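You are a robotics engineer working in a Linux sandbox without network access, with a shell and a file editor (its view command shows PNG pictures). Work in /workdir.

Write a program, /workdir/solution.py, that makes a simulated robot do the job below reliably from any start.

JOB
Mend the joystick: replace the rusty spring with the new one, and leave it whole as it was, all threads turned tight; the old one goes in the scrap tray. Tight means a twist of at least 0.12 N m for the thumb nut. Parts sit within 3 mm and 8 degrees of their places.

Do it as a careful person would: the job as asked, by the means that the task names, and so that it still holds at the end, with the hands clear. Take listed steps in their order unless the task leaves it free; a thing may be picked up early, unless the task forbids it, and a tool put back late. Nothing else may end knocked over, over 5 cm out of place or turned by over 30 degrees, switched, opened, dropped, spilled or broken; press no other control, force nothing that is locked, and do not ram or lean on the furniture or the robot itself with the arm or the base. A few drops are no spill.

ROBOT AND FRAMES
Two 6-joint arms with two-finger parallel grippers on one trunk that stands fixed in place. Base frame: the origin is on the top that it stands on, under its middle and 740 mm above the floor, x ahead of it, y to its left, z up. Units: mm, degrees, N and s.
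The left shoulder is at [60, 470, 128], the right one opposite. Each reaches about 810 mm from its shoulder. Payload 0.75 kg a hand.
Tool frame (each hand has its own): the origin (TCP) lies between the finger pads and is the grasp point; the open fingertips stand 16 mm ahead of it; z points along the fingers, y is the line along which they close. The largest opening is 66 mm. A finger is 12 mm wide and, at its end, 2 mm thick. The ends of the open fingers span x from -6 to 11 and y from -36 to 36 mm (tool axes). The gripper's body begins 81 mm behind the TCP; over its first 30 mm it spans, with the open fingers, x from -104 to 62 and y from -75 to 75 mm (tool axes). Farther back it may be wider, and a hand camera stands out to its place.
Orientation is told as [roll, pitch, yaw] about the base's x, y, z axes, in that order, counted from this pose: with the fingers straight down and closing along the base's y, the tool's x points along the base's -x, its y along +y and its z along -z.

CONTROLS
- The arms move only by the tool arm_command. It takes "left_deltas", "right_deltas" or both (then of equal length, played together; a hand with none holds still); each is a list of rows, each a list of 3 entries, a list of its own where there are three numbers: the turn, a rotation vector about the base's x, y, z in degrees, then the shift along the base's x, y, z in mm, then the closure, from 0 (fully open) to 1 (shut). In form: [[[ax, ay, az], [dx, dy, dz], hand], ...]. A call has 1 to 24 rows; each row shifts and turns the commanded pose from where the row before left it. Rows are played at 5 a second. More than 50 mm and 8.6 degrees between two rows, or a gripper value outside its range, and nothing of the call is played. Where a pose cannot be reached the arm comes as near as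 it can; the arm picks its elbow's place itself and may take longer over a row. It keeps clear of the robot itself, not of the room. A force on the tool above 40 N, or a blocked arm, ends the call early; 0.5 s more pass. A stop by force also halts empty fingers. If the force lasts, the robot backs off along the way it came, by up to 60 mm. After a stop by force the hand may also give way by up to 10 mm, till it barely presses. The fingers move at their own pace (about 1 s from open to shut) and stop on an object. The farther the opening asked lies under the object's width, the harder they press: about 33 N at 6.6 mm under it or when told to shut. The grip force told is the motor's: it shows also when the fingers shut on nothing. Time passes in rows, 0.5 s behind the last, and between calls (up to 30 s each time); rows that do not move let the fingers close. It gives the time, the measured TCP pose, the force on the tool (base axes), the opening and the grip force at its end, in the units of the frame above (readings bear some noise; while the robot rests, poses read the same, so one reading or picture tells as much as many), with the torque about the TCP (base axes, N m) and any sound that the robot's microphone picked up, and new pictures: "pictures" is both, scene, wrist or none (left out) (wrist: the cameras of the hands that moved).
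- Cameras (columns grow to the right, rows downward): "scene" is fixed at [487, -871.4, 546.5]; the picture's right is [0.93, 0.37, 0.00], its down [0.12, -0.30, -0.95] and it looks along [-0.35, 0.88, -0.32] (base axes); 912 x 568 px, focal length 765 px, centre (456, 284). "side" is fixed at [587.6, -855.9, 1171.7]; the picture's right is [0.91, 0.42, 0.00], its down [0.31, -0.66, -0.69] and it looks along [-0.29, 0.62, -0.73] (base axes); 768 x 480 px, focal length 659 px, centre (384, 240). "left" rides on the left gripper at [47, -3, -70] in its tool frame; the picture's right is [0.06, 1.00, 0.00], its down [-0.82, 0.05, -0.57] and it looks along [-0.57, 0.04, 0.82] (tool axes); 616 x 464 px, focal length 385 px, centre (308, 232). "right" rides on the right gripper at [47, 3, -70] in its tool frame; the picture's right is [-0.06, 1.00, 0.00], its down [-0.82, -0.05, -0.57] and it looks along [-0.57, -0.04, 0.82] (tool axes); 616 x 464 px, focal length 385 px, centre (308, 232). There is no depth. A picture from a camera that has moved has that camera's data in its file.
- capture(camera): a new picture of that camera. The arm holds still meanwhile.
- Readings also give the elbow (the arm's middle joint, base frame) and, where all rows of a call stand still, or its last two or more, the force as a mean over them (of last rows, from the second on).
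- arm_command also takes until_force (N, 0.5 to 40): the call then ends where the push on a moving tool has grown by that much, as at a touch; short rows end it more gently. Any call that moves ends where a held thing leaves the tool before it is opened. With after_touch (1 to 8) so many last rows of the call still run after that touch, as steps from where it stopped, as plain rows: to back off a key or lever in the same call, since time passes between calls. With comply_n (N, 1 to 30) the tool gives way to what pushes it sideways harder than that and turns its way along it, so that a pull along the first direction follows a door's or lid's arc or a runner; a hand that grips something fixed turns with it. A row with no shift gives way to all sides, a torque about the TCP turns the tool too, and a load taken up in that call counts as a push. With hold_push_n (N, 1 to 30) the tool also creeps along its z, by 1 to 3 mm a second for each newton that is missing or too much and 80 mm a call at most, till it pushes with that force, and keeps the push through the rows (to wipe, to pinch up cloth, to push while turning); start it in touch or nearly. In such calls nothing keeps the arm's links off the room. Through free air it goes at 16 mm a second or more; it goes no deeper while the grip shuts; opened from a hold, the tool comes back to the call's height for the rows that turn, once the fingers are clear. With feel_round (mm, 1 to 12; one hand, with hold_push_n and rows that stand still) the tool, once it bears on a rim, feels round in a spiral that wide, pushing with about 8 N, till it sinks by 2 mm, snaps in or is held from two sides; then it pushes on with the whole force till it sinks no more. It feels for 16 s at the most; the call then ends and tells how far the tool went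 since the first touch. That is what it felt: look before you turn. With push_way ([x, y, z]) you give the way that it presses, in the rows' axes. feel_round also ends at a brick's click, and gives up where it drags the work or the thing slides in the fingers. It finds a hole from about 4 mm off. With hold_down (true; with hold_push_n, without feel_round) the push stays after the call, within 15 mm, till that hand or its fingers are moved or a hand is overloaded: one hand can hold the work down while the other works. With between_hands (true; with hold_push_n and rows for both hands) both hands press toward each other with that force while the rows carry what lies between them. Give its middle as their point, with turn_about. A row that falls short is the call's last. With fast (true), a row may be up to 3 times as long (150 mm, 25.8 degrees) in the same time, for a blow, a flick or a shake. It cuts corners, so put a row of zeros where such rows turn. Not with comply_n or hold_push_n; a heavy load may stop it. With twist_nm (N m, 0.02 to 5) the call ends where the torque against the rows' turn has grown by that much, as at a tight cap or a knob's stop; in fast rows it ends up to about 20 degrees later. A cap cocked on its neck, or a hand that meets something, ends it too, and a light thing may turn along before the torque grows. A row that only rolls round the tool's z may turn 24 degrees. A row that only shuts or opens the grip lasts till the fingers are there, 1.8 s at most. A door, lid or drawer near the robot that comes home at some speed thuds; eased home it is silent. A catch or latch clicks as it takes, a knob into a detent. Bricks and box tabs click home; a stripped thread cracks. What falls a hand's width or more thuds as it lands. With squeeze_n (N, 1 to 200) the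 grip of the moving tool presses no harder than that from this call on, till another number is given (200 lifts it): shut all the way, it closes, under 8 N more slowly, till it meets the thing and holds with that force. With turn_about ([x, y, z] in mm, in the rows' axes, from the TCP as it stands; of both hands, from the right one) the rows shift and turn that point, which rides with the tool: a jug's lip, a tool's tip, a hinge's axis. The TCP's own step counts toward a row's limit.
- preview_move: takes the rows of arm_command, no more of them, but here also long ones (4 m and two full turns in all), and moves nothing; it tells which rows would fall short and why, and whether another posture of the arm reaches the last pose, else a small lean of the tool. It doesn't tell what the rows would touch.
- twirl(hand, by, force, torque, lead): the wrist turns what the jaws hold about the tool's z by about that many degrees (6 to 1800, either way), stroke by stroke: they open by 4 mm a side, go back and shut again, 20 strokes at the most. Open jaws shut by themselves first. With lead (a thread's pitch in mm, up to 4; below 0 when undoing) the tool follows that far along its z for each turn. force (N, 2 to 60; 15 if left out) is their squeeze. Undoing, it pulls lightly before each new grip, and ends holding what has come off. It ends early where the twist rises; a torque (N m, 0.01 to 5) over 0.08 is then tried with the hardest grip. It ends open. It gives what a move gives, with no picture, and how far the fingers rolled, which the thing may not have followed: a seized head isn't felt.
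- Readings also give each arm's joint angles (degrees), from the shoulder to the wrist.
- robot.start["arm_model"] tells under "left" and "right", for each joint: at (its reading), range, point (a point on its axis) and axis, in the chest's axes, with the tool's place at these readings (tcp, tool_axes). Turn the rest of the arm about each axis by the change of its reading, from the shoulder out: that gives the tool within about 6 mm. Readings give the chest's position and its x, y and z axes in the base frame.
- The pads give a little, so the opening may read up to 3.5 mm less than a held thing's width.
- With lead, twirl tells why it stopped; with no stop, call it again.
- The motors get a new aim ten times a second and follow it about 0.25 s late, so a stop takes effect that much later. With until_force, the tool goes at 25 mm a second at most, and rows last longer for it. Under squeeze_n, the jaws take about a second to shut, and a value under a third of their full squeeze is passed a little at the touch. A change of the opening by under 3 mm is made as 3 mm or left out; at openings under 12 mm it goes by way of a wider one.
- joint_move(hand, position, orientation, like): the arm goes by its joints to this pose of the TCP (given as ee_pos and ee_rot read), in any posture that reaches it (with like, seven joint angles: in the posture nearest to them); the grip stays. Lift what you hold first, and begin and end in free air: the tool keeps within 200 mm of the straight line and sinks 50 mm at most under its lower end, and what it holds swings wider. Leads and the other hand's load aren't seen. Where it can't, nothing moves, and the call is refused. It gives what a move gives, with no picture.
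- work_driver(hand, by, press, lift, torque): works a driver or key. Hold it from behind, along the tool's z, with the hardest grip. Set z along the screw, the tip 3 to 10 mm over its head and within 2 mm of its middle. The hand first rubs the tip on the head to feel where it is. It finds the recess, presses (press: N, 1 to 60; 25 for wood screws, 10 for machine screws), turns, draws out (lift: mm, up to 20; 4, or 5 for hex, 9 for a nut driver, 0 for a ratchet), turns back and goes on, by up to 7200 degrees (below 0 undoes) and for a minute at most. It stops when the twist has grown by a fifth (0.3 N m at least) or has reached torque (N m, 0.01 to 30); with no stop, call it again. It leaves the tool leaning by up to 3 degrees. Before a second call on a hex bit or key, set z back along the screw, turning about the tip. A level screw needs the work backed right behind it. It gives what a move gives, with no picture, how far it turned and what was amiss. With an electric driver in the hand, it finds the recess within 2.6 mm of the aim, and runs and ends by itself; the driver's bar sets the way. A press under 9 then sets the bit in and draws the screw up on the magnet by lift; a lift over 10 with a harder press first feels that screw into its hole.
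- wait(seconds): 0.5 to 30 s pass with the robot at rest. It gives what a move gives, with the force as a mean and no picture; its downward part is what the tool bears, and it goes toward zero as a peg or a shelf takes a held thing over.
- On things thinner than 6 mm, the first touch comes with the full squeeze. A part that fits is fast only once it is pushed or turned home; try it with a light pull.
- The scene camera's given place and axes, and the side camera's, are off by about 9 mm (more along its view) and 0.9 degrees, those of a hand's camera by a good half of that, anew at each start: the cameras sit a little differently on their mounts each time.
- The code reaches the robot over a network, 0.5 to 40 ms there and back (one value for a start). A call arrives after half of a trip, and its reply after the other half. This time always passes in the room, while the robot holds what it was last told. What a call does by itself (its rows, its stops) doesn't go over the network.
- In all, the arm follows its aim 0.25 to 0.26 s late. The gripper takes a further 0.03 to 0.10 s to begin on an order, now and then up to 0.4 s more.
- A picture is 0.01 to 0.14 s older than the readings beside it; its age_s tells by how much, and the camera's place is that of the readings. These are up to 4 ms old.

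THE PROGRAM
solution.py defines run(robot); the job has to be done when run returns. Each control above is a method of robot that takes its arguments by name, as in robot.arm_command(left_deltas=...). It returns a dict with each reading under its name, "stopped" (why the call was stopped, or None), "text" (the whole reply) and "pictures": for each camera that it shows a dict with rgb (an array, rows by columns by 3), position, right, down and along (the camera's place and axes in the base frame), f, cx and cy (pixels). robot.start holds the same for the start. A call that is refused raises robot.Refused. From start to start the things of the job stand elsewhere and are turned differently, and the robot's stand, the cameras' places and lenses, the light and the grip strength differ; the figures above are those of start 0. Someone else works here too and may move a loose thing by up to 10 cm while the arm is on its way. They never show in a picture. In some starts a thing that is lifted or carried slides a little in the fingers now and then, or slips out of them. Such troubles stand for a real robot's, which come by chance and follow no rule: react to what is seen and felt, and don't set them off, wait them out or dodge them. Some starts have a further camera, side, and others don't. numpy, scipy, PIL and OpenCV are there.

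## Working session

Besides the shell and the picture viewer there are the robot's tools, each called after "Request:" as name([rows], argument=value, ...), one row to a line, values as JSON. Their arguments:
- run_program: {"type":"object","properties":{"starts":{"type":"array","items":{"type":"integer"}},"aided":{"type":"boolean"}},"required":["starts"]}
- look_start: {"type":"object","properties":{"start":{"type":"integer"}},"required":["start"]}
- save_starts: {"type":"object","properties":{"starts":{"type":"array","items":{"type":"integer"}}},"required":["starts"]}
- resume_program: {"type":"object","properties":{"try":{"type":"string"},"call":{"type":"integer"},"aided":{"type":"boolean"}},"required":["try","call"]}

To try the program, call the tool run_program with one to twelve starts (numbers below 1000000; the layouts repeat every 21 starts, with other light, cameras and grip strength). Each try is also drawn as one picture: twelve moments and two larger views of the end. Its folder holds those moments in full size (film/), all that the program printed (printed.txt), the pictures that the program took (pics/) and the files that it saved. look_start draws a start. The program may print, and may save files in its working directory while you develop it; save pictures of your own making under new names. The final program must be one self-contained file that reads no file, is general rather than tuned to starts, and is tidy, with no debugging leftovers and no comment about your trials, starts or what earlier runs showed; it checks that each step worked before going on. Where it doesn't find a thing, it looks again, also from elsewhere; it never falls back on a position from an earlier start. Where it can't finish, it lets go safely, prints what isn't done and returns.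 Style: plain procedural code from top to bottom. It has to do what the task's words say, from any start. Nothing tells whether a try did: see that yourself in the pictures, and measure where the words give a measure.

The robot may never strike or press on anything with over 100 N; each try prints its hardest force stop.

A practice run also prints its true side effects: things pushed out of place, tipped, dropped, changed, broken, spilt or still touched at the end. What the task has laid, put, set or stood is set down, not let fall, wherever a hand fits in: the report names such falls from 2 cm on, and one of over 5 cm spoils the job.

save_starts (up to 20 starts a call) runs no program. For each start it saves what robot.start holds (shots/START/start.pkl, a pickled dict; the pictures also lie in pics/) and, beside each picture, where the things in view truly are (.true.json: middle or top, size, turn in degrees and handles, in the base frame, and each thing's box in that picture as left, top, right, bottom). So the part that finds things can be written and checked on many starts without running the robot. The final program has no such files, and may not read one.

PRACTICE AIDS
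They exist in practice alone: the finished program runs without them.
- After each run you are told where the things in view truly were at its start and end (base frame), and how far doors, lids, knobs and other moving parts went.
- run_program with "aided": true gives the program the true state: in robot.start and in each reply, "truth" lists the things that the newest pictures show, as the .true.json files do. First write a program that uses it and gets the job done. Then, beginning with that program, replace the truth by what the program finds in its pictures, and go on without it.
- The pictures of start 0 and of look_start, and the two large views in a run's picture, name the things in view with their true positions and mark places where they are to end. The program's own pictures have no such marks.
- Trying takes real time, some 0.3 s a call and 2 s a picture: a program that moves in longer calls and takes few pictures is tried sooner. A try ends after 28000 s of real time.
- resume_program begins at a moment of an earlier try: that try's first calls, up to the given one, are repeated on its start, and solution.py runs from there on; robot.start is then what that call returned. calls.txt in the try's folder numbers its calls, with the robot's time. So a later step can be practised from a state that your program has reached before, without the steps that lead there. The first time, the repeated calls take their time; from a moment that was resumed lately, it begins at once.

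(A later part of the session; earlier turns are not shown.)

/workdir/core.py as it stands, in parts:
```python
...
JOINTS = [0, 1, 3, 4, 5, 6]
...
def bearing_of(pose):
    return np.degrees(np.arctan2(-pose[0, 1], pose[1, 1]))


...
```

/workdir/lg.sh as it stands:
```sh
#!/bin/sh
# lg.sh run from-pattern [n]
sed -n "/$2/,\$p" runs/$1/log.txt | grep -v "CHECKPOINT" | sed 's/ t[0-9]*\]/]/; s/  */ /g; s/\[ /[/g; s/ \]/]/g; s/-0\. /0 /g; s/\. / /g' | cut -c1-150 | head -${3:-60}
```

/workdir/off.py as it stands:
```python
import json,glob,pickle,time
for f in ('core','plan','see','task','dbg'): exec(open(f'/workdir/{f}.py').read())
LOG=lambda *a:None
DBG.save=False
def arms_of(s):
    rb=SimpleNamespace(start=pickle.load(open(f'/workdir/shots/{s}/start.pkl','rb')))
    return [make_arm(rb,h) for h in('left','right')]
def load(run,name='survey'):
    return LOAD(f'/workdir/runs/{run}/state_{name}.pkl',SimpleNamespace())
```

Request:
run_program(starts=[28,50,55,57,63,59], aided=true)

```text
start 28: the program ran to its end; ended at 2249 s after 1560 calls; force stops 0; side effects: none; picture: runs/043_start28/film.png
truly, at the start (base frame, mm): new spring middle [143.0, 226.0, 15.0], turned 92.0 degrees; spring cup middle [150.0, 100.0, 88.0], turned -90.0 degrees; spacer collar middle [150.0, 100.0, 104.0], turned -90.0 degrees; hand rest middle [150.0, 100.0, 120.0], turned -90.0 degrees; rubber grip middle [150.0, 100.0, 158.0], turned -90.0 degrees; stick head middle [148.0, 100.0, 204.0], turned -90.0 degrees; thumb nut middle [150.0, 100.0, 229.0], turned -90.0 degrees; end cap middle [150.0, 100.0, 246.0], turned -90.0 degrees; rusty spring middle [150.0, 100.0, 65.0], turned -90.0 degrees; scrap top [80.0, -200.0, 4.0], turned -90.0 degrees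; joystick leaflet middle [390.0, 277.0, 133.0], turned -89.0 degrees; pliers middle [453.0, -443.0, 8.0], turned -75.0 degrees; torch middle [600.0, -400.0, 22.0], turned -100.0 degrees; joystick base middle [150.0, 100.0, 123.0], turned -90.0 degrees
truly, at the end (base frame, mm): new spring middle [149.0, 101.0, 65.0], turned -132.0 degrees; spring cup middle [151.0, 100.0, 88.0], turned 127.0 degrees; spacer collar middle [150.0, 100.0, 104.0], turned -112.0 degrees; hand rest middle [150.0, 100.0, 120.0], turned -90.0 degrees; rubber grip middle [150.0, 100.0, 158.0], turned -90.0 degrees; stick head middle [-10.0, 134.0, 16.0], turned -141.0 degrees; thumb nut middle [191.0, 272.0, 8.0], turned 74.0 degrees; end cap middle [12.0, 222.0, 8.0], turned -103.0 degrees; rusty spring middle [80.0, -201.0, 19.0], turned -40.0 degrees; scrap top [80.0, -200.0, 4.0], turned -90.0 degrees; joystick leaflet middle [390.0, 277.0, 133.0], turned -89.0 degrees; pliers middle [453.0, -443.0, 8.0], turned -75.0 degrees
new spring [195. 214.] cramped 212; cup [100. 230.] cramped 110; collar [150. 220.] direct 79; rest [116. 280.] cramped 106; grip [359.  -5.] cramped 126; head [163. -60.] cramped FAILED Trouble('the left arm was held up on its way') 1555
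[l c1406 v180 t1952] TROUBLE the head has fallen over
[l c1543 v198 t2231] TROUBLE the left arm was held up on its way
[l c1546 v198 t2233] TROUBLE the left arm was held up on its way
[l c1549 v198 t2236] TROUBLE the left arm was held up on its way
[l c1552 v198 t2238] TROUBLE the left arm was held up on its way
[l c1555 v198 t2240] TROUBLE the left arm was held up on its way

start 50: the program ran to its end; ended at 2589 s after 1815 calls; force stops 0; side effects: none; picture: runs/043_start50/film.png
truly, at the start (base frame, mm): new spring middle [21.0, 267.0, 15.0], turned -41.0 degrees; spring cup middle [150.0, 100.0, 88.0], turned -90.0 degrees; spacer collar middle [150.0, 100.0, 104.0], turned -90.0 degrees; hand rest middle [150.0, 100.0, 120.0], turned -90.0 degrees; rubber grip middle [150.0, 100.0, 158.0], turned -90.0 degrees; stick head middle [148.0, 100.0, 204.0], turned -90.0 degrees; thumb nut middle [150.0, 100.0, 229.0], turned -90.0 degrees; end cap middle [150.0, 100.0, 246.0], turned -90.0 degrees; rusty spring middle [150.0, 100.0, 65.0], turned -90.0 degrees; scrap top [80.0, -200.0, 4.0], turned -90.0 degrees; joystick leaflet middle [370.0, 342.0, 133.0], turned -83.0 degrees; pliers middle [453.0, -443.0, 8.0], turned -75.0 degrees; torch middle [600.0, -400.0, 22.0], turned -100.0 degrees
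truly, at the end (base frame, mm): new spring middle [145.0, 106.0, 65.0], turned -20.0 degrees; spring cup middle [145.0, 108.0, 88.0], turned 70.0 degrees; spacer collar middle [146.0, 107.0, 104.0], turned -34.0 degrees; hand rest middle [146.0, 107.0, 120.0], turned -93.0 degrees; rubber grip middle [145.0, 107.0, 158.0], turned -93.0 degrees; stick head middle [144.0, 107.0, 204.0], turned -93.0 degrees; thumb nut middle [145.0, 107.0, 229.0], turned -63.0 degrees; end cap middle [145.0, 107.0, 246.0], turned -81.0 degrees; rusty spring middle [79.0, -202.0, 19.0], turned -41.0 degrees; scrap top [80.0, -200.0, 4.0], turned -90.0 degrees; joystick leaflet middle [370.0, 342.0, 133.0], turned -83.0 degrees; pliers middle [453.0, -443.0, 8.0], turned -75.0 degrees
new spring [ 94. 303.] cramped 125; cup [219. -26.] direct 89; collar [440. -70.] cramped 136; rest [ 367. -168.] direct 99; grip [152. -89.] cramped 116; head [ 87. 309.] cramped 100; nut [105. 290.] cramped 177; cap [42. 94.] cramped 134; 
done True 1811

start 55: the program ran to its end; ended at 2444 s after 1684 calls; force stops 0; side effects: none; picture: runs/043_start55/film.png
truly, at the start (base frame, mm): new spring middle [25.0, 151.0, 15.0], turned 126.0 degrees; spring cup middle [150.0, 50.0, 88.0], turned -90.0 degrees; spacer collar middle [150.0, 50.0, 104.0], turned -90.0 degrees; hand rest middle [150.0, 50.0, 120.0], turned -90.0 degrees; rubber grip middle [150.0, 50.0, 158.0], turned -90.0 degrees; stick head middle [148.0, 50.0, 204.0], turned -90.0 degrees; thumb nut middle [150.0, 50.0, 229.0], turned -90.0 degrees; end cap middle [150.0, 50.0, 246.0], turned -90.0 degrees; rusty spring middle [150.0, 50.0, 65.0], turned -90.0 degrees; scrap top [80.0, -250.0, 4.0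], turned -90.0 degrees; pliers middle [453.0, -493.0, 8.0], turned -75.0 degrees; joystick base middle [150.0, 50.0, 123.0], turned -90.0 degrees; joystick leaflet middle [380.0, 416.0, 133.0], turned -92.0 degrees; torch middle [600.0, -450.0, 22.0], turned -100.0 degrees; scrap tray middle [80.0, -250.0, 13.0], turned -90.0 degrees
truly, at the end (base frame, mm): new spring middle [149.0, 55.0, 65.0], turned 119.0 degrees; spring cup middle [148.0, 55.0, 88.0], turned -72.0 degrees; spacer collar middle [148.0, 55.0, 104.0], turned -115.0 degrees; hand rest middle [148.0, 55.0, 120.0], turned -90.0 degrees; rubber grip middle [149.0, 55.0, 158.0], turned -90.0 degrees; stick head middle [147.0, 55.0, 204.0], turned -90.0 degrees; thumb nut middle [148.0, 54.0, 229.0], turned 47.0 degrees; end cap middle [148.0, 54.0, 246.0], turned -93.0 degrees; rusty spring middle [80.0, -250.0, 19.0], turned -60.0 degrees; scrap top [80.0, -250.0, 4.0], turned -90.0 degrees; joystick leaflet middle [380.0, 416.0, 133.0], turned -92.0 degrees; pliers middle [453.0, -493.0, 8.0], turned -75.0 degrees
new spring [22. 89.] direct 112; cup [313. 103.] direct 90; collar [323.   3.] direct 80; rest [413.  77.] cramped 116; grip [ -6. 156.] direct 107; head [220. 350.] direct 73; nut [-13. 299.] cramped 190; cap [199. 265.] direct 73; 
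done True 1680

start 57: the program ran to its end; ended at 2714 s after 1959 calls; force stops 0; side effects: none; picture: runs/043_start57/film.png
truly, at the start (base frame, mm): new spring middle [180.0, 198.0, 15.0], turned -91.0 degrees; spring cup middle [150.0, 50.0, 88.0], turned -90.0 degrees; spacer collar middle [150.0, 50.0, 104.0], turned -90.0 degrees; hand rest middle [150.0, 50.0, 120.0], turned -90.0 degrees; rubber grip middle [150.0, 50.0, 158.0], turned -90.0 degrees; stick head middle [148.0, 50.0, 204.0], turned -90.0 degrees; thumb nut middle [150.0, 50.0, 229.0], turned -90.0 degrees; end cap middle [150.0, 50.0, 246.0], turned -90.0 degrees; rusty spring middle [150.0, 50.0, 65.0], turned -90.0 degrees; scrap top [80.0, -250.0, 4.0], turned -90.0 degrees; pliers middle [453.0, -493.0, 8.0], turned -75.0 degrees; joystick leaflet middle [427.0, 370.0, 133.0], turned -74.0 degrees; joystick base middle [150.0, 50.0, 123.0], turned -90.0 degrees; torch middle [600.0, -450.0, 22.0], turned -100.0 degrees; scrap tray middle [80.0, -250.0, 13.0], turned -90.0 degrees
truly, at the end (base frame, mm): new spring middle [149.0, 63.0, 65.0], turned -112.0 degrees; spring cup middle [148.0, 62.0, 88.0], turned -77.0 degrees; spacer collar middle [148.0, 62.0, 104.0], turned -140.0 degrees; hand rest middle [148.0, 62.0, 120.0], turned -90.0 degrees; rubber grip middle [148.0, 62.0, 158.0], turned 89.0 degrees; stick head middle [146.0, 62.0, 204.0], turned -90.0 degrees; thumb nut middle [148.0, 61.0, 229.0], turned -99.0 degrees; end cap middle [148.0, 61.0, 246.0], turned 41.0 degrees; rusty spring middle [79.0, -251.0, 19.0], turned -60.0 degrees; scrap top [80.0, -250.0, 4.0], turned -90.0 degrees; joystick leaflet middle [427.0, 370.0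, 133.0], turned -74.0 degrees; pliers middle [453.0, -493.0, 8.0], turned -75.0 degrees
new spring [ 98. 212.] direct 81; cup [129. 327.] direct 75; collar [217. 235.] direct 85; rest [ 276. -189.] cramped 121; grip [  14. -108.] cramped 413; head [294. 344.] cramped 107; nut [345.  89.] direct 160; cap [350. 167.] cramped 107; 
done True 1955
[l c1379 v172 t1870] TROUBLE the grip does not go down the shaft

start 63: the program ran to its end; ended at 2225 s after 1548 calls; force stops 8, the hardest at 55 N; side effects: none; picture: runs/043_start63/film.png
truly, at the start (base frame, mm): new spring middle [247.0, -160.0, 15.0], turned 172.0 degrees; spring cup middle [150.0, 100.0, 88.0], turned 90.0 degrees; spacer collar middle [150.0, 100.0, 104.0], turned 90.0 degrees; hand rest middle [150.0, 100.0, 120.0], turned 90.0 degrees; rubber grip middle [150.0, 100.0, 158.0], turned 90.0 degrees; stick head middle [152.0, 100.0, 204.0], turned 90.0 degrees; thumb nut middle [150.0, 100.0, 229.0], turned 90.0 degrees; end cap middle [150.0, 100.0, 246.0], turned 90.0 degrees; rusty spring middle [150.0, 100.0, 65.0], turned 90.0 degrees; scrap top [220.0, 400.0, 4.0], turned 90.0 degrees; scrap tray middle [220.0, 400.0, 13.0], turned 90.0 degrees; joystick base middle [150.0, 100.0, 123.0], turned 90.0 degrees
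truly, at the end (base frame, mm): new spring middle [153.0, 105.0, 65.0], turned 2.0 degrees; spring cup middle [153.0, 107.0, 88.0], turned 70.0 degrees; spacer collar middle [153.0, 107.0, 104.0], turned 23.0 degrees; hand rest middle [154.0, 107.0, 120.0], turned 94.0 degrees; rubber grip middle [153.0, 107.0, 158.0], turned -86.0 degrees; stick head middle [155.0, 107.0, 204.0], turned 94.0 degrees; thumb nut middle [154.0, 106.0, 229.0], turned 60.0 degrees; end cap middle [154.0, 106.0, 246.0], turned 91.0 degrees; rusty spring middle [219.0, 400.0, 19.0], turned 101.0 degrees; scrap top [220.0, 400.0, 4.0], turned 90.0 degrees; scrap tray middle [220.0, 400.0, 13.0], turned 90.0 degrees
new spring [ 192. -235.] direct 114; cup [-19. 250.] direct 83; no pick collar; 39; rest [-80. 243.] cramped 101; grip [308. 319.] direct 71; head [268. 247.] direct 72; nut [282. -77.] cramped 181; cap [246. 145.] direct 71; 
done True 1544
[l c840 v107 t1187] FAILED closing on collar width 47.9 miss [ 4.2 -0.3 -15. -1.3 -0.8 2. ] F [-0.6 -0.7 8.2]

start 59: the program ran to its end; ended at 2560 s after 1746 calls; force stops 0; side effects: none; picture: runs/043_start59/film.png
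truly, at the start (base frame, mm): new spring middle [126.0, 249.0, 15.0], turned -22.0 degrees; spring cup middle [150.0, 100.0, 88.0], turned -90.0 degrees; spacer collar middle [150.0, 100.0, 104.0], turned -90.0 degrees; hand rest middle [150.0, 100.0, 120.0], turned -90.0 degrees; rubber grip middle [150.0, 100.0, 158.0], turned -90.0 degrees; stick head middle [148.0, 100.0, 204.0], turned -90.0 degrees; thumb nut middle [150.0, 100.0, 229.0], turned -90.0 degrees; end cap middle [150.0, 100.0, 246.0], turned -90.0 degrees; rusty spring middle [150.0, 100.0, 65.0], turned -90.0 degrees; scrap top [80.0, -200.0, 4.0], turned -90.0 degrees; joystick leaflet middle [398.0, 259.0, 133.0], turned -99.0 degrees; pliers middle [453.0, -443.0, 8.0], turned -75.0 degrees; joystick base middle [150.0, 100.0, 123.0], turned -90.0 degrees; torch middle [600.0, -400.0, 22.0], turned -100.0 degrees
truly, at the end (base frame, mm): new spring middle [147.0, 103.0, 65.0], turned 172.0 degrees; spring cup middle [148.0, 103.0, 88.0], turned 90.0 degrees; spacer collar middle [148.0, 103.0, 104.0], turned 120.0 degrees; hand rest middle [148.0, 104.0, 120.0], turned 88.0 degrees; rubber grip middle [148.0, 104.0, 158.0], turned 88.0 degrees; stick head middle [147.0, 105.0, 204.0], turned -91.0 degrees; thumb nut middle [148.0, 104.0, 229.0], turned 85.0 degrees; end cap middle [148.0, 104.0, 246.0], turned -83.0 degrees; rusty spring middle [78.0, -200.0, 19.0], turned -41.0 degrees; scrap top [80.0, -200.0, 4.0], turned -90.0 degrees; joystick leaflet middle [398.0, 259.0, 133.0], turned -99.0 degrees; pliers middle [453.0, -443.0, 8.0], turned -75.0 degrees
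new spring [208. 229.] cramped 122; no pick cup; 77; collar [133. -83.] cramped 116; rest [318. -61.] cramped 132; grip [244. 335.] cramped 109; head [177. -95.] cramped 112; nut [118. 333.] cramped 177; cap [ 43. 275.] direct 73; 
done True 1742
```

```bash
cd /workdir && sh lg.sh 043_start28 "===== install head" 200 | grep -v "no route\|^ \|Traceback" | cut -c1-190 | head -36; echo; sh lg.sh 043_start63 "===== inject collar" 9; echo;  sh lg.sh 043_start57 "===== install grip" 200 | grep -v "no route" | head -32
```

```text
[l c1368 v175] ===== install head
[l c1376 v176] spot head [0.0, 0.11] [12 3.8 0.1 0 0 1.4]
[l c1406 v180] examine head [162.5 -60.9 0.] [178, 179, 180] {'up': [(149, -159), (134, 22)], 'on side 1': [(-75, 112), (-86, -68)], 'on side 2': [(-4
[l c1406 v180] TROUBLE the head has fallen over
[l c1419 v181] spot head upside down [0.92, 0.92] [0.3 0.6 -1.1 -0.2 0.3 0.]
[l c1429 v181] closed on head upside down width 50.2 miss [0.6 0 1.6 -0.1 -0.1 0.] F [0.1 -0.5 -0.2]
[l c1431 v182] hold head upside down [0.74, 0.75] [-0.5 -1.4 -0.8 0.1 0 -0.]
[l c1439 v183] hold head upside down [0.67, 0.67] [-0.3 0 0.1 -0.1 -0.4 -0.1]
[l c1442 v183] set down head upside down [-1.3 0.2 -0.6 -0.2 0.3 -0.2] F [0 -1.4 7.8]
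[l c1447 v184] spot head upside down [0.88, 0.88] [-0.5 0.9 -1 -0.1 -0.2 -0.4]
[l c1454 v185] spot head upside down [0.98, 0.98] [0.5 -0.6 -2 -0.2 0.1 0.1]
[l c1457 v185] closed on head upside down width 42.9 miss [-0.4 0.1 0.8 -0.1 -0.1 0.] F [-0.4 -3.8 3.]
[l c1459 v186] hold head upside down [0.91, 0.93] [0 -0.1 -2 0.2 -0.1 -0.]
[l c1465 v187] hold head on side 1 [0.77, 0.77] [0 0.2 0 0.2 0 0.]
[l c1468 v187] set down head on side 1 [-0.2 -0.3 -0.5 -0.3 0.3 -0.] F [-1.3 -2.7 5.7]
[l c1473 v188] spot head on side 1 [0.77, 0.77] [0.6 0.3 -0.6 -0.2 0.2 0.3]
[l c1492 v191] examine head on side 1 [78.4 270 -0.] [189, 190, 191] {'up': [(-87, 100), (-103, -80)], 'on side 1': [(175, 101), (103, -79)], 'on side
[l c1500 v192] spot head on side 1 [0.99, 0.99] [-0.2 -0.1 -2.2 -0.2 0.4 -0.5]
[l c1504 v192] closed on head on side 1 width 42.9 miss [-0.5 -0.7 0 0.1 0.2 0.2] F [2.3 1.5 0.2]
[l c1506 v193] hold head on side 1 [0.83, 0.88] [-0.1 -0.3 -1.9 0.3 0.1 -0.1]
[l c1512 v194] hold head [0.63, 0.88] [0 4.8 -3.3 -5.9 0.1 -0.1]
[l c1515 v194] set down head [-0.1 -1.2 -0.5 -0.4 -0.1 -0.1] F [-1.3 -0.3 4.7]
[l c1520 v195] spot head [0.95, 0.95] [-2.3 3.3 -0.2 0.1 0 -0.4]
[l c1540 v198] examine head [-14.3 128.1 0.] [196, 197, 198] {'up': [(152, -140), (148, 39)], 'on side 1': [(-93, -140), (-96, 40)], 'on side 2': [(-5
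[l c1543 v198] TROUBLE the left arm was held up on its way
[l c1546 v198] TROUBLE the left arm was held up on its way
[l c1549 v198] TROUBLE the left arm was held up on its way
[l c1552 v198] TROUBLE the left arm was held up on its way
[l c1555 v198] TROUBLE the left arm was held up on its way
<run_path>.Trouble: the left arm was held up on its way

[l c796 v101] ===== inject collar
[l c796 v101] INJECT move collar [23.6 306.5 0.] [113.3 342.2 0.] 154 cramped
[l c802 v102] spot collar [0.0, 0.0] [0.1 0 0 0 0 0.]
[l c802 v102] no route to [98.7 375.2 345.] 42 room [28.5 -197.1]
[l c808 v103] no route to [-92.7 280.6 90.] 51 room [131.6 -107.5]
[l c826 v106] examine collar [-58.7 322.8 0.] [104, 105, 106] {'up': [(118, 160)], 'on side 1': [(-20, 83), (-25, -112)]}
[l c826 v106] hunted collar [-80.5 16.3 0 0 0 0.]
[l c831 v107] spot collar [0.99, 0.99] [0.5 0.5 -0.3 0 0 -0.]
[l c833 v107] !! stopped in row 3 (left hand): the force on the tool passed its limit at 46 N (the readings are from [] [-63.3 324 35.8] [-0.7 -0.5 6.

[l c1072 v134] ===== install grip
[l c1080 v135] spot grip [0.0, 0.1] [-17.6 5.3 0 0 0 -0.4]
[l c1111 v139] examine grip [4.7 -115.5 0.] [137, 138, 139] {'up': [(151, 151)], 'on side 1': [(-26, -108), (-81, 151)], 'on side 2': [(-29, -103), (-
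[l c1111 v139] hunted grip [-64.4 -20.9 0 0 0 -48.8]
[r c1123 v140] spot grip [0.81, 0.81] [-0.6 -0.6 -1.3 0.1 0 -0.]
[r c1130 v140] closed on grip width 28.6 miss [0.6 0.7 0.4 0.2 -0.2 0.] F [-2 2.6 6.7]
[r c1132 v141] hold grip [0.74, 0.74] [0.1 -0.4 -1.3 -0.1 0 -0.]
[r c1141 v142] hold grip [0.68, 0.77] [0 -1.6 -0.4 -1.5 0 -0.]
[r c1144 v142] set down grip [-1 0.6 -0.4 0 0.2 -0.] F [1.9 3.7 7.4]
[r c1150 v143] spot grip [0.86, 0.85] [-0.4 0.7 -0.5 0 0 0.1]
[l c1162 v144] spot grip [0.89, 0.9] [-0.1 -1.8 -1.7 -0.1 0.5 0.1]
[l c1166 v144] closed on grip width 28.6 miss [0.4 -0.3 -0.1 0.2 0 -0.2] F [-1.2 4.4 2.8]
[l c1168 v145] hold grip [0.85, 0.85] [0 0.2 -1.5 -0.1 0 -0.1]
[l c1175 v147] hold grip [0.84, 0.85] [0 0 0 0 0 0.]
[l c1175 v147] stick 194 [0.85, 0.84] [0.3 0.8 -0.4 -0.1 -0.1 0.]
[l c1178 v148] hold grip [0.84, 0.85] [0 -0.1 0 -0.1 0 -0.1]
[l c1178 v148] stick 128 [0.96, 0.96] [0.7 -0.1 -1.4 -0.2 0 -0.1]
[l c1179 v148] down 242.5 [-0.5 0.2 -1.9 0.2 0.1 0.1] F [4 -13.6 7.1]
[l c1180 v148] down 226.6 [-0.2 0 -1.2 0.3 -0.2 -0.3] F [2.1 -14.5 6.4]
[l c1181 v148] down 217.5 [-0.2 0.4 -1 0.1 -0.2 -0.1] F [2.7 -13.5 5.3]
[l c1183 v148] down 210.0 [-0.5 1.2 5 -0.9 -0.2 -0.2] F [-1.4 5.2 -2.]
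[l c1186 v149] hold grip [0.84, 0.84] [0.1 -0.1 0.2 0.1 0 -0.1]
[l c1186 v149] stick 135 [1.0, 1.0] [0.4 0.6 -1.2 -0.3 0 -0.1]
[l c1191 v149] down 210.0 [-1 0.4 5.2 -1 -0.1 2.4] F [-0.9 -4.1 7.4]
[l c1194 v150] hold grip [0.85, 0.85] [0 0 0 0 0 -0.]
[l c1199 v150] down 210.0 [0.7 0.5 5.1 -0.9 -0.1 0.2] F [1.1 -5.2 11.6]
[l c1202 v151] hold grip [0.85, 0.85] [0 0 0 0 0 -0.]
[l c1207 v151] down 210.0 [1 0.8 5.3 -1.3 -0.2 2.5] F [2.2 -11.1 15.9]
[l c1210 v152] hold grip [0.84, 0.84] [0.1 0 0 0 -0.1 -0.]
[l c1215 v152] down 210.0 [-0.2 0.6 5.4 -1 -0.3 -2.] F [5.4 -16.1 15.5]
[l c1218 v153] hold grip [0.84, 0.88] [0 0.1 0 0 0 -0.]
[l c1223 v153] down 210.0 [-1.3 0.1 4 -0.9 -0.2 -0.1] F [-0.9 -3.5 8.9]
```

```bash
cd /workdir && grep -h "examine head" runs/04[23]*/log.txt | sed "s/.*examine//; s/'on side [1-4]': \[[^]]*\], //g; s/  */ /g" | cut -c1-140; grep -h "examine \(cap\|nut\|cup\)" runs/04[23]*/log.txt | sed "s/.*examine//; s/\[[^]]*\] \[[^]]*\]//; s/, -\?[0-9]*)/)/g; s/on side/s/g; s/upside down/ud/; s/[]['(){}]//g; s/  */ /g" | tr '\n' '|'; echo; sh lg.sh 043_start57 "===== install grip" 300 | grep -v "no route\|hold grip" | sed -n '22,60p' | cut -c1-100;  cat > tmp/d6.py <<'E'
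exec(open('/workdir/off.py').read())
for run,t0,t1 in (('043_start28',2215,2242),('043_start63',1172,1192)):
    L=pickle.load(open(f'/workdir/runs/{run}/log.pkl','rb'))
    for c in L:
        if t0<c['time_s']<t1:
            p=c['pose']; h=c['hand']; print(h,round(c['time_s']),p[:3,3].round(),round(bearing_of(p)),round(np.degrees(np.arccos(-p[2,2]))),np.round(c[h+'_joint angles'])[JOINTS],c[h+'_ft_force'],c['text'].split('\n')[0][:150])
E
python3 tmp/d6.py
```

```text
 head [ -7.3 325.4 0. ] [162, 163, 164] {'up': [(193, -157), (145, 23)], 'upside down': [(170, 23), (147, -157)]}
 head [135.3 274.8 0. ] [157, 158, 159] {'up': [(178, 20), (135, -160)], 'upside down': [(148, -160), (140, 20)]}
 head [118.7 310.7 0. ] [172, 173, 174] {'up': [(180, -147), (141, 33)], 'upside down': [(141, 33), (134, -147)]}
 head [162.5 -60.9 0. ] [178, 179, 180] {'up': [(149, -159), (134, 22)], 'upside down': [(150, 21), (146, -158)]}
 head on side 1 [ 78.4 270. -0. ] [189, 190, 191] {'up': [(-87, 100), (-103, -80)], 'upside down': [(-69, -170), (-81, 10)]}
 head [-14.3 128.1 0. ] [196, 197, 198] {'up': [(152, -140), (148, 39)], 'upside down': [(145, -140), (141, 39)]}
 head [ 85.5 307.9 0. ] [162, 163, 164] {'up': [(172, 160), (142, -20)], 'upside down': [(142, -20), (138, 159)]}
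 head [221.6 348.9 0. ] [157, 158, 159] {'up': [(181, 112), (139, -68)], 'upside down': [(172, -68), (138, 112)]}
 head [294.7 345.6 0. ] [192, 193, 194] {'up': [(169, 140), (125, -40)], 'upside down': [(156, -40), (121, 139)]}
 head [175.8 -98. 0. ] [166, 167, 168] {'up': [(162, -140), (126, 40)], 'upside down': [(130, 40), (130, -140)]}
 head [266.2 245.3 0. ] [150, 151, 152] {'up': [(195, 40), (144, -140)], 'upside down': [(155, -140), (153, 40)]}
 cup up: 123, s 1: -68, -68, ud: 5| cup up: 154, s 1: -57, -60, ud: 56| nut up: 74, s 1: -8, -10, s 2: 10, -1, ud: -28| cup up: 104, s 1: -46, -59, ud: 4| cup up: 143, s 1: -49, -53, ud: 28| nut up: 67, s 1: -15, -16, s 2: 6, 6, ud: -18| cap up: 0, s 1: -1, -3, ud: -8| cap up: 40, s 1: 0, -1, ud: 5| cup up: 139, s 1: -49, -51, ud: -10| nut up: -9, s 1: -4, -18, s 2: 14, -2, ud: -12| nut up: 71, s 1: -3, -5, s 2: 16, 0, ud: -20| nut up: 68, s 1: -11, -11, s 2: 13, 7, ud: -21| cap up: 39, s 1: -3, -7, ud: 3| cup up: 113, s 1: -68, -73, ud: -8| cup up: 106, s 1: -61, -63, ud: 25| nut up: 70, s 1: -13, -16, s 2: 10, 4, ud: -27| cap up: -15, s 1: -16, -25, ud: -26| cap up: 46, s 1: 2, -4, ud: 35| cup up: 136, s 1: -58, -62, ud: 10| nut up: 68, s 1: -8, -13, s 2: 13, 5, ud: -21| cap up: 50, s 1: 4, 2, ud: 11| cup up: 137, s 1: -52, -56, ud: 40| nut up: 71, s 1: -7, -11, s 2: 12, 6, ud: -16| cap up: 46, s 1: -11, -12, ud: 2| cup up: 125, s 1: -60, -64, ud: 25| nut up: 61, s 1: -3, -3, s 2: 8, 4, ud: -11| cap up: 36, s 1: 0, -9, ud: 2| cup up: 139, s 1: -61, -61, ud: 30| nut up: 46, s 1: 0, -6, s 2: 6, 1, ud: -10| cap up: 51, s 1: 8, 5, ud: 45|
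[l c1223 v153] down 210.0 [-1.3 0.1 4 -0.9 -0.2 -0.1] F [-0.9 -3.5 8.9]
[l c1231 v154] down 210.0 [-0.8 -0.4 4 -1 -0.2 2.5] F [1.8 -9.5 10.1]
[l c1239 v155] down 210.0 [-0.4 -0.5 3.8 -0.9 -0.1 -2.6] F [0.4 -3.3 11.3]
[l c1247 v156] down 210.0 [1.5 0.3 5.8 -0.8 0 -0.] F [-3.4 7.2 0.8]
[l c1255 v157] down 217.5 [1.6 1 -0.8 0.2 -0.1 2.4] F [0.1 0.7 -0.1]
[l c1257 v157] down 210.0 [0.9 1.7 5.4 -1.2 -0.1 2.4] F [-1.3 0.2 12.3]
[l c1265 v158] down 210.0 [0.7 1.5 5.3 -1.1 -0.3 -2.3] F [4.1 -15.3 15.8]
[l c1273 v159] down 217.5 [-1.5 1.1 -0.5 0.1 0.1 0.1] F [1.5 -2.1 1.5]
[l c1275 v159] down 210.0 [-2.1 1.1 4.9 -0.9 -0.3 -0.2] F [0.7 -4 11.4]
[l c1283 v160] down 210.0 [-1.5 0.8 4.6 -0.9 -0.3 2.7] F [2 -6.3 8.5]
[l c1291 v161] down 210.0 [-1.9 -1.1 4.7 -0.7 -0.2 -2.5] F [0.6 0.6 10.2]
[l c1299 v162] down 210.0 [-1 -1.1 4.3 -0.7 -0.1 -0.] F [-0.6 0.7 7.3]
[l c1307 v163] down 210.0 [-0.3 -0.4 4 -0.9 0 2.4] F [-2.2 -5 17.1]
[l c1315 v164] down 210.0 [1 0.6 5.5 -1 -0.1 -0.1] F [-4.8 -0.4 12.1]
[l c1323 v165] down 210.0 [1.1 1.9 6 -1.1 -0.3 2.3] F [-2.7 -0.9 10.2]
[l c1331 v166] down 210.0 [1.3 2.3 5.8 -1.5 -0.5 -2.4] F [3.5 -18.7 15.6]
[l c1339 v167] down 210.0 [-1.6 2.4 5.2 -1.1 -0.3 0.1] F [5.1 -17.5 17.6]
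[l c1347 v168] down 210.0 [-1.7 1.3 4.2 -0.9 -0.4 2.5] F [3 -6.2 16.3]
[l c1354 v169] down 210.0 [-2.2 -0.8 5 -0.8 -0.3 -2.4] F [2.3 -6.5 15.7]
[l c1362 v170] down 210.0 [-1.1 -1 5.2 -0.7 -0.2 0.] F [-1.3 5.2 6.2]
[l c1370 v171] down 210.0 [1.2 -1.4 5.9 -0.9 -0.3 2.5] F [1.1 -2 19.3]
[l c1378 v172] down 210.0 [1.2 -1.7 5.9 -1.4 -0.3 -2.6] F [-0.4 -8.5 13.5]
[l c1379 v172] TROUBLE the grip does not go down the shaft
[l c1380 v172] up 249.6 [-2.9 0.4 -6.5 1.1 0.8 -0.1] F [-4.5 12.4 -9.9]
[l c1381 v172] up 278.2 [-1.8 2.1 -3.6 0.7 0 0.1] F [-2.9 14.4 -11.3]
[l c1389 v173] set down grip [0.7 -0.1 -1.4 0.1 0 -0.1] F [0.7 -1 2.7]
[l c1396 v174] spot grip [0.92, 0.92] [-0.5 0 -2 -0.1 0.5 0.5]
[l c1401 v175] spot grip [0.9, 0.9] [0.3 0.2 -1.6 0 0.5 -0.1]
[l c1407 v175] closed on grip width 28.6 miss [-0.5 0.1 0.5 -0.1 -0.3 -0.1] F [-2.4 3.9 0.]
[l c1416 v178] stick 191 [0.85, 0.85] [-1 1.3 -0.5 0 0 0.]
[l c1419 v179] stick 125 [0.96, 0.96] [0.9 0 -1.4 -0.2 0 -0.1]
[l c1420 v179] down 242.5 [-1.4 -0.5 0.4 0.2 0.1 -0.1] F [2.7 -14.5 7.9]
[l c1421 v179] down 228.9 [-0.5 0.7 1.1 -0.7 0.2 -0.1] F [2.2 -14 5.7]
[l c1422 v179] down 217.5 [0.5 0.6 0.7 -0.6 -0.2 -0.1] F [3.3 -14.3 7.2]
[l c1424 v179] down 210.0 [0 0.8 5 -0.9 -0.3 0.1] F [-0.1 1.1 4.8]
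[l c1427 v180] stick 137 [0.79, 0.79] [0.8 0.7 -0.4 -0.1 0 -0.8]
[l c1432 v180] down 210.0 [-0.3 0.1 4.6 -1.3 -0.3 2.5] F [0 -9.6 17.3]
[l c1438 v181] down 210.0 [0.5 -0.1 5.2 -0.9 -0.1 -0.1] F [-0.2 -8.4 13.4]
[l c1446 v182] down 210.0 [0.9 0.9 5.2 -1.4 -0.1 2.4] F [2 -13.1 7.3]
left 2230 [-58.  98.  86.] 38 1 [109.  12. 102.  -5.  65. 148.] [-0.6, 3.6, -1.3] time_s: 2229.6
left 2231 [-58.  98.  86.] 38 1 [109.  12. 102.  -5.  65. 148.] [-0.6, 1.5, -0.7] time_s: 2231.0
left 2232 [-58.  98.  86.] 38 1 [109.  12. 102.  -5.  65. 148.] [-0.1, 3.7, -0.1] time_s: 2231.9
left 2233 [-58.  98.  86.] 38 1 [109.  12. 102.  -5.  65. 148.] [-0.3, 2.9, -1.2] time_s: 2233.2
left 2234 [-58.  98.  86.] 38 1 [109.  12. 102.  -5.  65. 148.] [0.1, 3.7, -1.5] time_s: 2234.2
left 2236 [-58.  98.  86.] 38 1 [109.  12. 102.  -5.  65. 148.] [-0.4, 3.0, -1.3] time_s: 2235.7
left 2237 [-58.  98.  86.] 38 1 [109.  12. 102.  -5.  65. 148.] [-0.1, 2.7, -1.4] time_s: 2236.6
left 2238 [-58.  98.  86.] 38 1 [109.  12. 102.  -5.  65. 148.] [0.3, 3.4, -1.3] time_s: 2237.8
left 2239 [-58.  98.  86.] 38 1 [109.  12. 102.  -5.  65. 148.] [0.0, 2.5, -1.7] time_s: 2238.7
left 2240 [-58.  98.  86.] 38 1 [109.  12. 102.  -5.  65. 148.] [-0.2, 2.9, -0.8] time_s: 2240.2
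left 1174 [-61. 324.  69.] -10 30 [151.  -7. 136. -26.  74. 149.] [0.3, -0.6, 1.5] time_s: 1173.7
left 1175 [-61. 324.  69.] -10 30 [151.  -7. 136. -26.  74. 148.] [3.9, 3.2, -2.2] time_s: 1174.8
left 1177 [-63. 324.  35.] -11 29 [152.  -2. 139. -27.  66. 151.] [-1.4, 0.7, 31.8] time_s: 1176.9
left 1178 [-63. 324.  36.] -11 29 [152.  -2. 139. -27.  66. 150.] [-0.7, -0.5, 6.9] time_s: 1177.9
left 1179 [-63. 324.  36.] -11 29 [152.  -2. 139. -27.  66. 150.] [-0.4, -0.2, 8.0] time_s: 1179.1
left 1180 [-63. 324.  35.] -11 29 [152.  -2. 139. -27.  66. 150.] [0.2, -0.6, 7.0] time_s: 1180.4
left 1182 [-64. 324.  35.] -11 29 [152.  -2. 139. -27.  66. 150.] [-0.5, -0.2, 7.2] time_s: 1181.8
left 1183 [-64. 324.  35.] -12 29 [152.  -2. 139. -27.  66. 150.] [-0.7, 0.1, 7.6] time_s: 1183.0
left 1184 [-64. 324.  35.] -12 29 [152.  -2. 139. -27.  66. 149.] [-1.1, -0.7, 8.1] time_s: 1184.3
left 1186 [-64. 324.  35.] -12 29 [152.  -2. 138. -27.  66. 149.] [-1.1, -0.3, 7.8] time_s: 1185.5
left 1187 [-65. 324.  34.] -12 29 [152.  -2. 138. -27.  66. 149.] [-0.6, -0.7, 8.2] time_s: 1186.7
left 1188 [-65. 324.  35.] -12 29 [152.  -2. 138. -26.  66. 149.] [-0.3, -0.6, 5.9] time_s: 1187.7
left 1189 [-63. 326.  58.] -13 29 [151.  -6. 137. -26.  71. 146.] [0.4, 2.1, -5.6] time_s: 1189.2
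left 1190 [-65. 324.  60.] -12 29 [151.  -6. 136. -26.  72. 147.] [2.1, 0.1, -5.5] time_s: 1190.2
left 1191 [-65. 324.  60.] -12 29 [151.  -6. 136. -26.  72. 147.] [1.8, 0.3, -5.4] time_s: 1190.9
left 1192 [-65. 324.  60.] -12 29 [151.  -6. 136. -26.  72. 147.] [1.8, -0.2, -4.6] time_s: 1191.8
```

```bash
cd /workdir && cat > tmp/catch.py <<'E'
import re,glob,sys,collections,numpy as np
T=collections.defaultdict(list); OK=collections.defaultdict(list)
for f in sorted(sum((glob.glob(f'runs/{p}*/log.txt') for p in sys.argv[1:]),[])):
    for sec in open(f).read().split('===== ')[1:]:
        if not sec.startswith('install'): continue
        name=sec.split('\n')[0][8:]; n=collections.Counter()
        for m in re.finditer(r'  down ([\d.]+) \[(.*?)\]',sec):
            g=[float(x) for x in m[2].split()]
            if g[2]>2.0 and float(m[1]) in (210.,242.5): n[float(m[1])]+=1
        T[name].append('%d%s'%(n[210.],'/%d'%n[242.5] if n[242.5] else '')+('('+f[5:-8].replace('_start','.')+')' if sum(n.values())>5 else ''))
for k,v in T.items(): print(k,' '.join(v))
E
python3 tmp/catch.py 038 041 042 043; python3 - <<'E'
import pickle
L=pickle.load(open('/workdir/runs/043_start28/log.pkl','rb'))
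for c in L:
    if 2224<c['time_s']<2233.5: print(c['time_s'],c['pose'][:3,3].round(),[l[:260] for l in c['text'].split('\n') if not l.startswith(('left_','right_','time','chest'))])
E
sh lg.sh 043_start57 "===== install grip" 300 | grep "down " | sed -n '36,52p' | cut -c1-100
```

```text
new spring 0 0 0 0 0 0 0 0 0 0 0 0 0 0 0 0 0 0 0 0 0 0 0 0 0 0 0 0 0 0 0 0 0 0 0
cup 0 0 0 0 0 0 0 0 0 0 0 0 0 1 0 0 0 0 0 0 0 0 0 0 0 0 0 0 0 0 0 0 0 0 0
collar 0 0 0 0 0 0 0 0 0 0 0 0 0 0 0 0 0 0 0 0 0 0 0 0 0 0 0 0 0 0 0 0 0 0 0
rest 0 0 0 0 0 0 0 0 0 0 0 0 0 0 0 0 0 0 0 0 0 0 0 0 0 0 0 0 0 0 0 0 0 0
grip 0 0 0 1 0 0 0 0 0 0 4 3 0 0 0 0 4 0 0 1 0 0 0 0 0 0 0 0 3 31(043.57) 0 0
head 0 0 0 0 0 0 1 0 0 0 0 0 0 0 0 0 1 0 0 0 0 0 0 1 0 0 0 1 0 0
nut 0/1 0 0 0 0 0 0 0 0 0 0 0 0 0 0/1 0 0 0 0 0 0 0 0 0/1 0 0 0 0 0
cap 0 0 0 0 0 0 0 0 0 0 0 0 0 0 0 0 0 0 0 0 0 0 0 0 0 0 0 0 0
2229.6 [-58.  98.  86.] ["left joints allow a turn about the tool's z of: [0.0, -20.0]"]
2231.0 [-58.  98.  86.] ["left hand out of reach, approached as far as the arm can: row 1 (row 1: the arm would meet the robot's body; short by 30.0 mm and 1.0 degrees)", "left joints allow a turn about the tool's z of: [0.0, -20.0]"]
2231.9 [-58.  98.  86.] ["left joints allow a turn about the tool's z of: [0.0, -20.0]"]
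2233.2 [-58.  98.  86.] ["left hand out of reach, approached as far as the arm can: row 1 (row 1: the arm would meet the robot's body; short by 30.0 mm and 1.0 degrees)", "left joints allow a turn about the tool's z of: [0.0, -20.0]"]
[l c1422 v179] down 217.5 [0.5 0.6 0.7 -0.6 -0.2 -0.1] F [3.3 -14.3 7.2]
[l c1424 v179] down 210.0 [0 0.8 5 -0.9 -0.3 0.1] F [-0.1 1.1 4.8]
[l c1432 v180] down 210.0 [-0.3 0.1 4.6 -1.3 -0.3 2.5] F [0 -9.6 17.3]
[l c1438 v181] down 210.0 [0.5 -0.1 5.2 -0.9 -0.1 -0.1] F [-0.2 -8.4 13.4]
[l c1446 v182] down 210.0 [0.9 0.9 5.2 -1.4 -0.1 2.4] F [2 -13.1 7.3]
[l c1455 v183] down 217.5 [-2 0.3 -0.7 0.1 0.2 -2.6] F [-2.8 3.2 -10.2]
[l c1457 v183] down 210.0 [-1.6 0.6 5.2 -1.2 -0.3 -2.6] F [1 -13.2 16.4]
[l c1465 v184] down 210.0 [-0.4 0.5 4.1 -1.2 -0.2 -0.] F [2.7 -10.8 11.6]
[l c1473 v185] down 210.0 [-0.9 -0.7 0.3 -0.8 -0.1 2.4] F [0.3 -4.7 4.1]
[l c1474 v185] down 196.3 [-0.4 -0.4 -0.3 -0.1 0.1 -0.1] F [0.1 -7 6.4]
[l c1475 v185] down 182.0 [0.1 -0.7 -1.9 0.4 0.1 -0.1] F [1.8 -15.4 7.]
[l c1476 v185] down 166.2 [-0.2 -0.1 1 -0.5 -0.1 0.1] F [2.5 -18.4 7.]
[l c1477 v185] down 153.1 [-0.1 0.1 1.5 -0.5 -0.1 0.1] F [2.8 -14 8.]
[l c1479 v185] down 140.6 [-0.4 0.2 -0.1 0 0.1 -0.2] F [-3.2 0.6 0.]
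[l c1480 v185] down 127 [-0.7 0.3 -0.5 0.3 0.2 -0.] F [0 -8.7 7.4]
[l c1503 v188] set down head [0.3 0.5 -1 0 0 -0.1] F [1.6 -1.3 6.8]
[l c1575 v197] set down head [-0.7 0.1 -1 -0.1 0 -0.3] F [0.1 -2.4 3.5]
```

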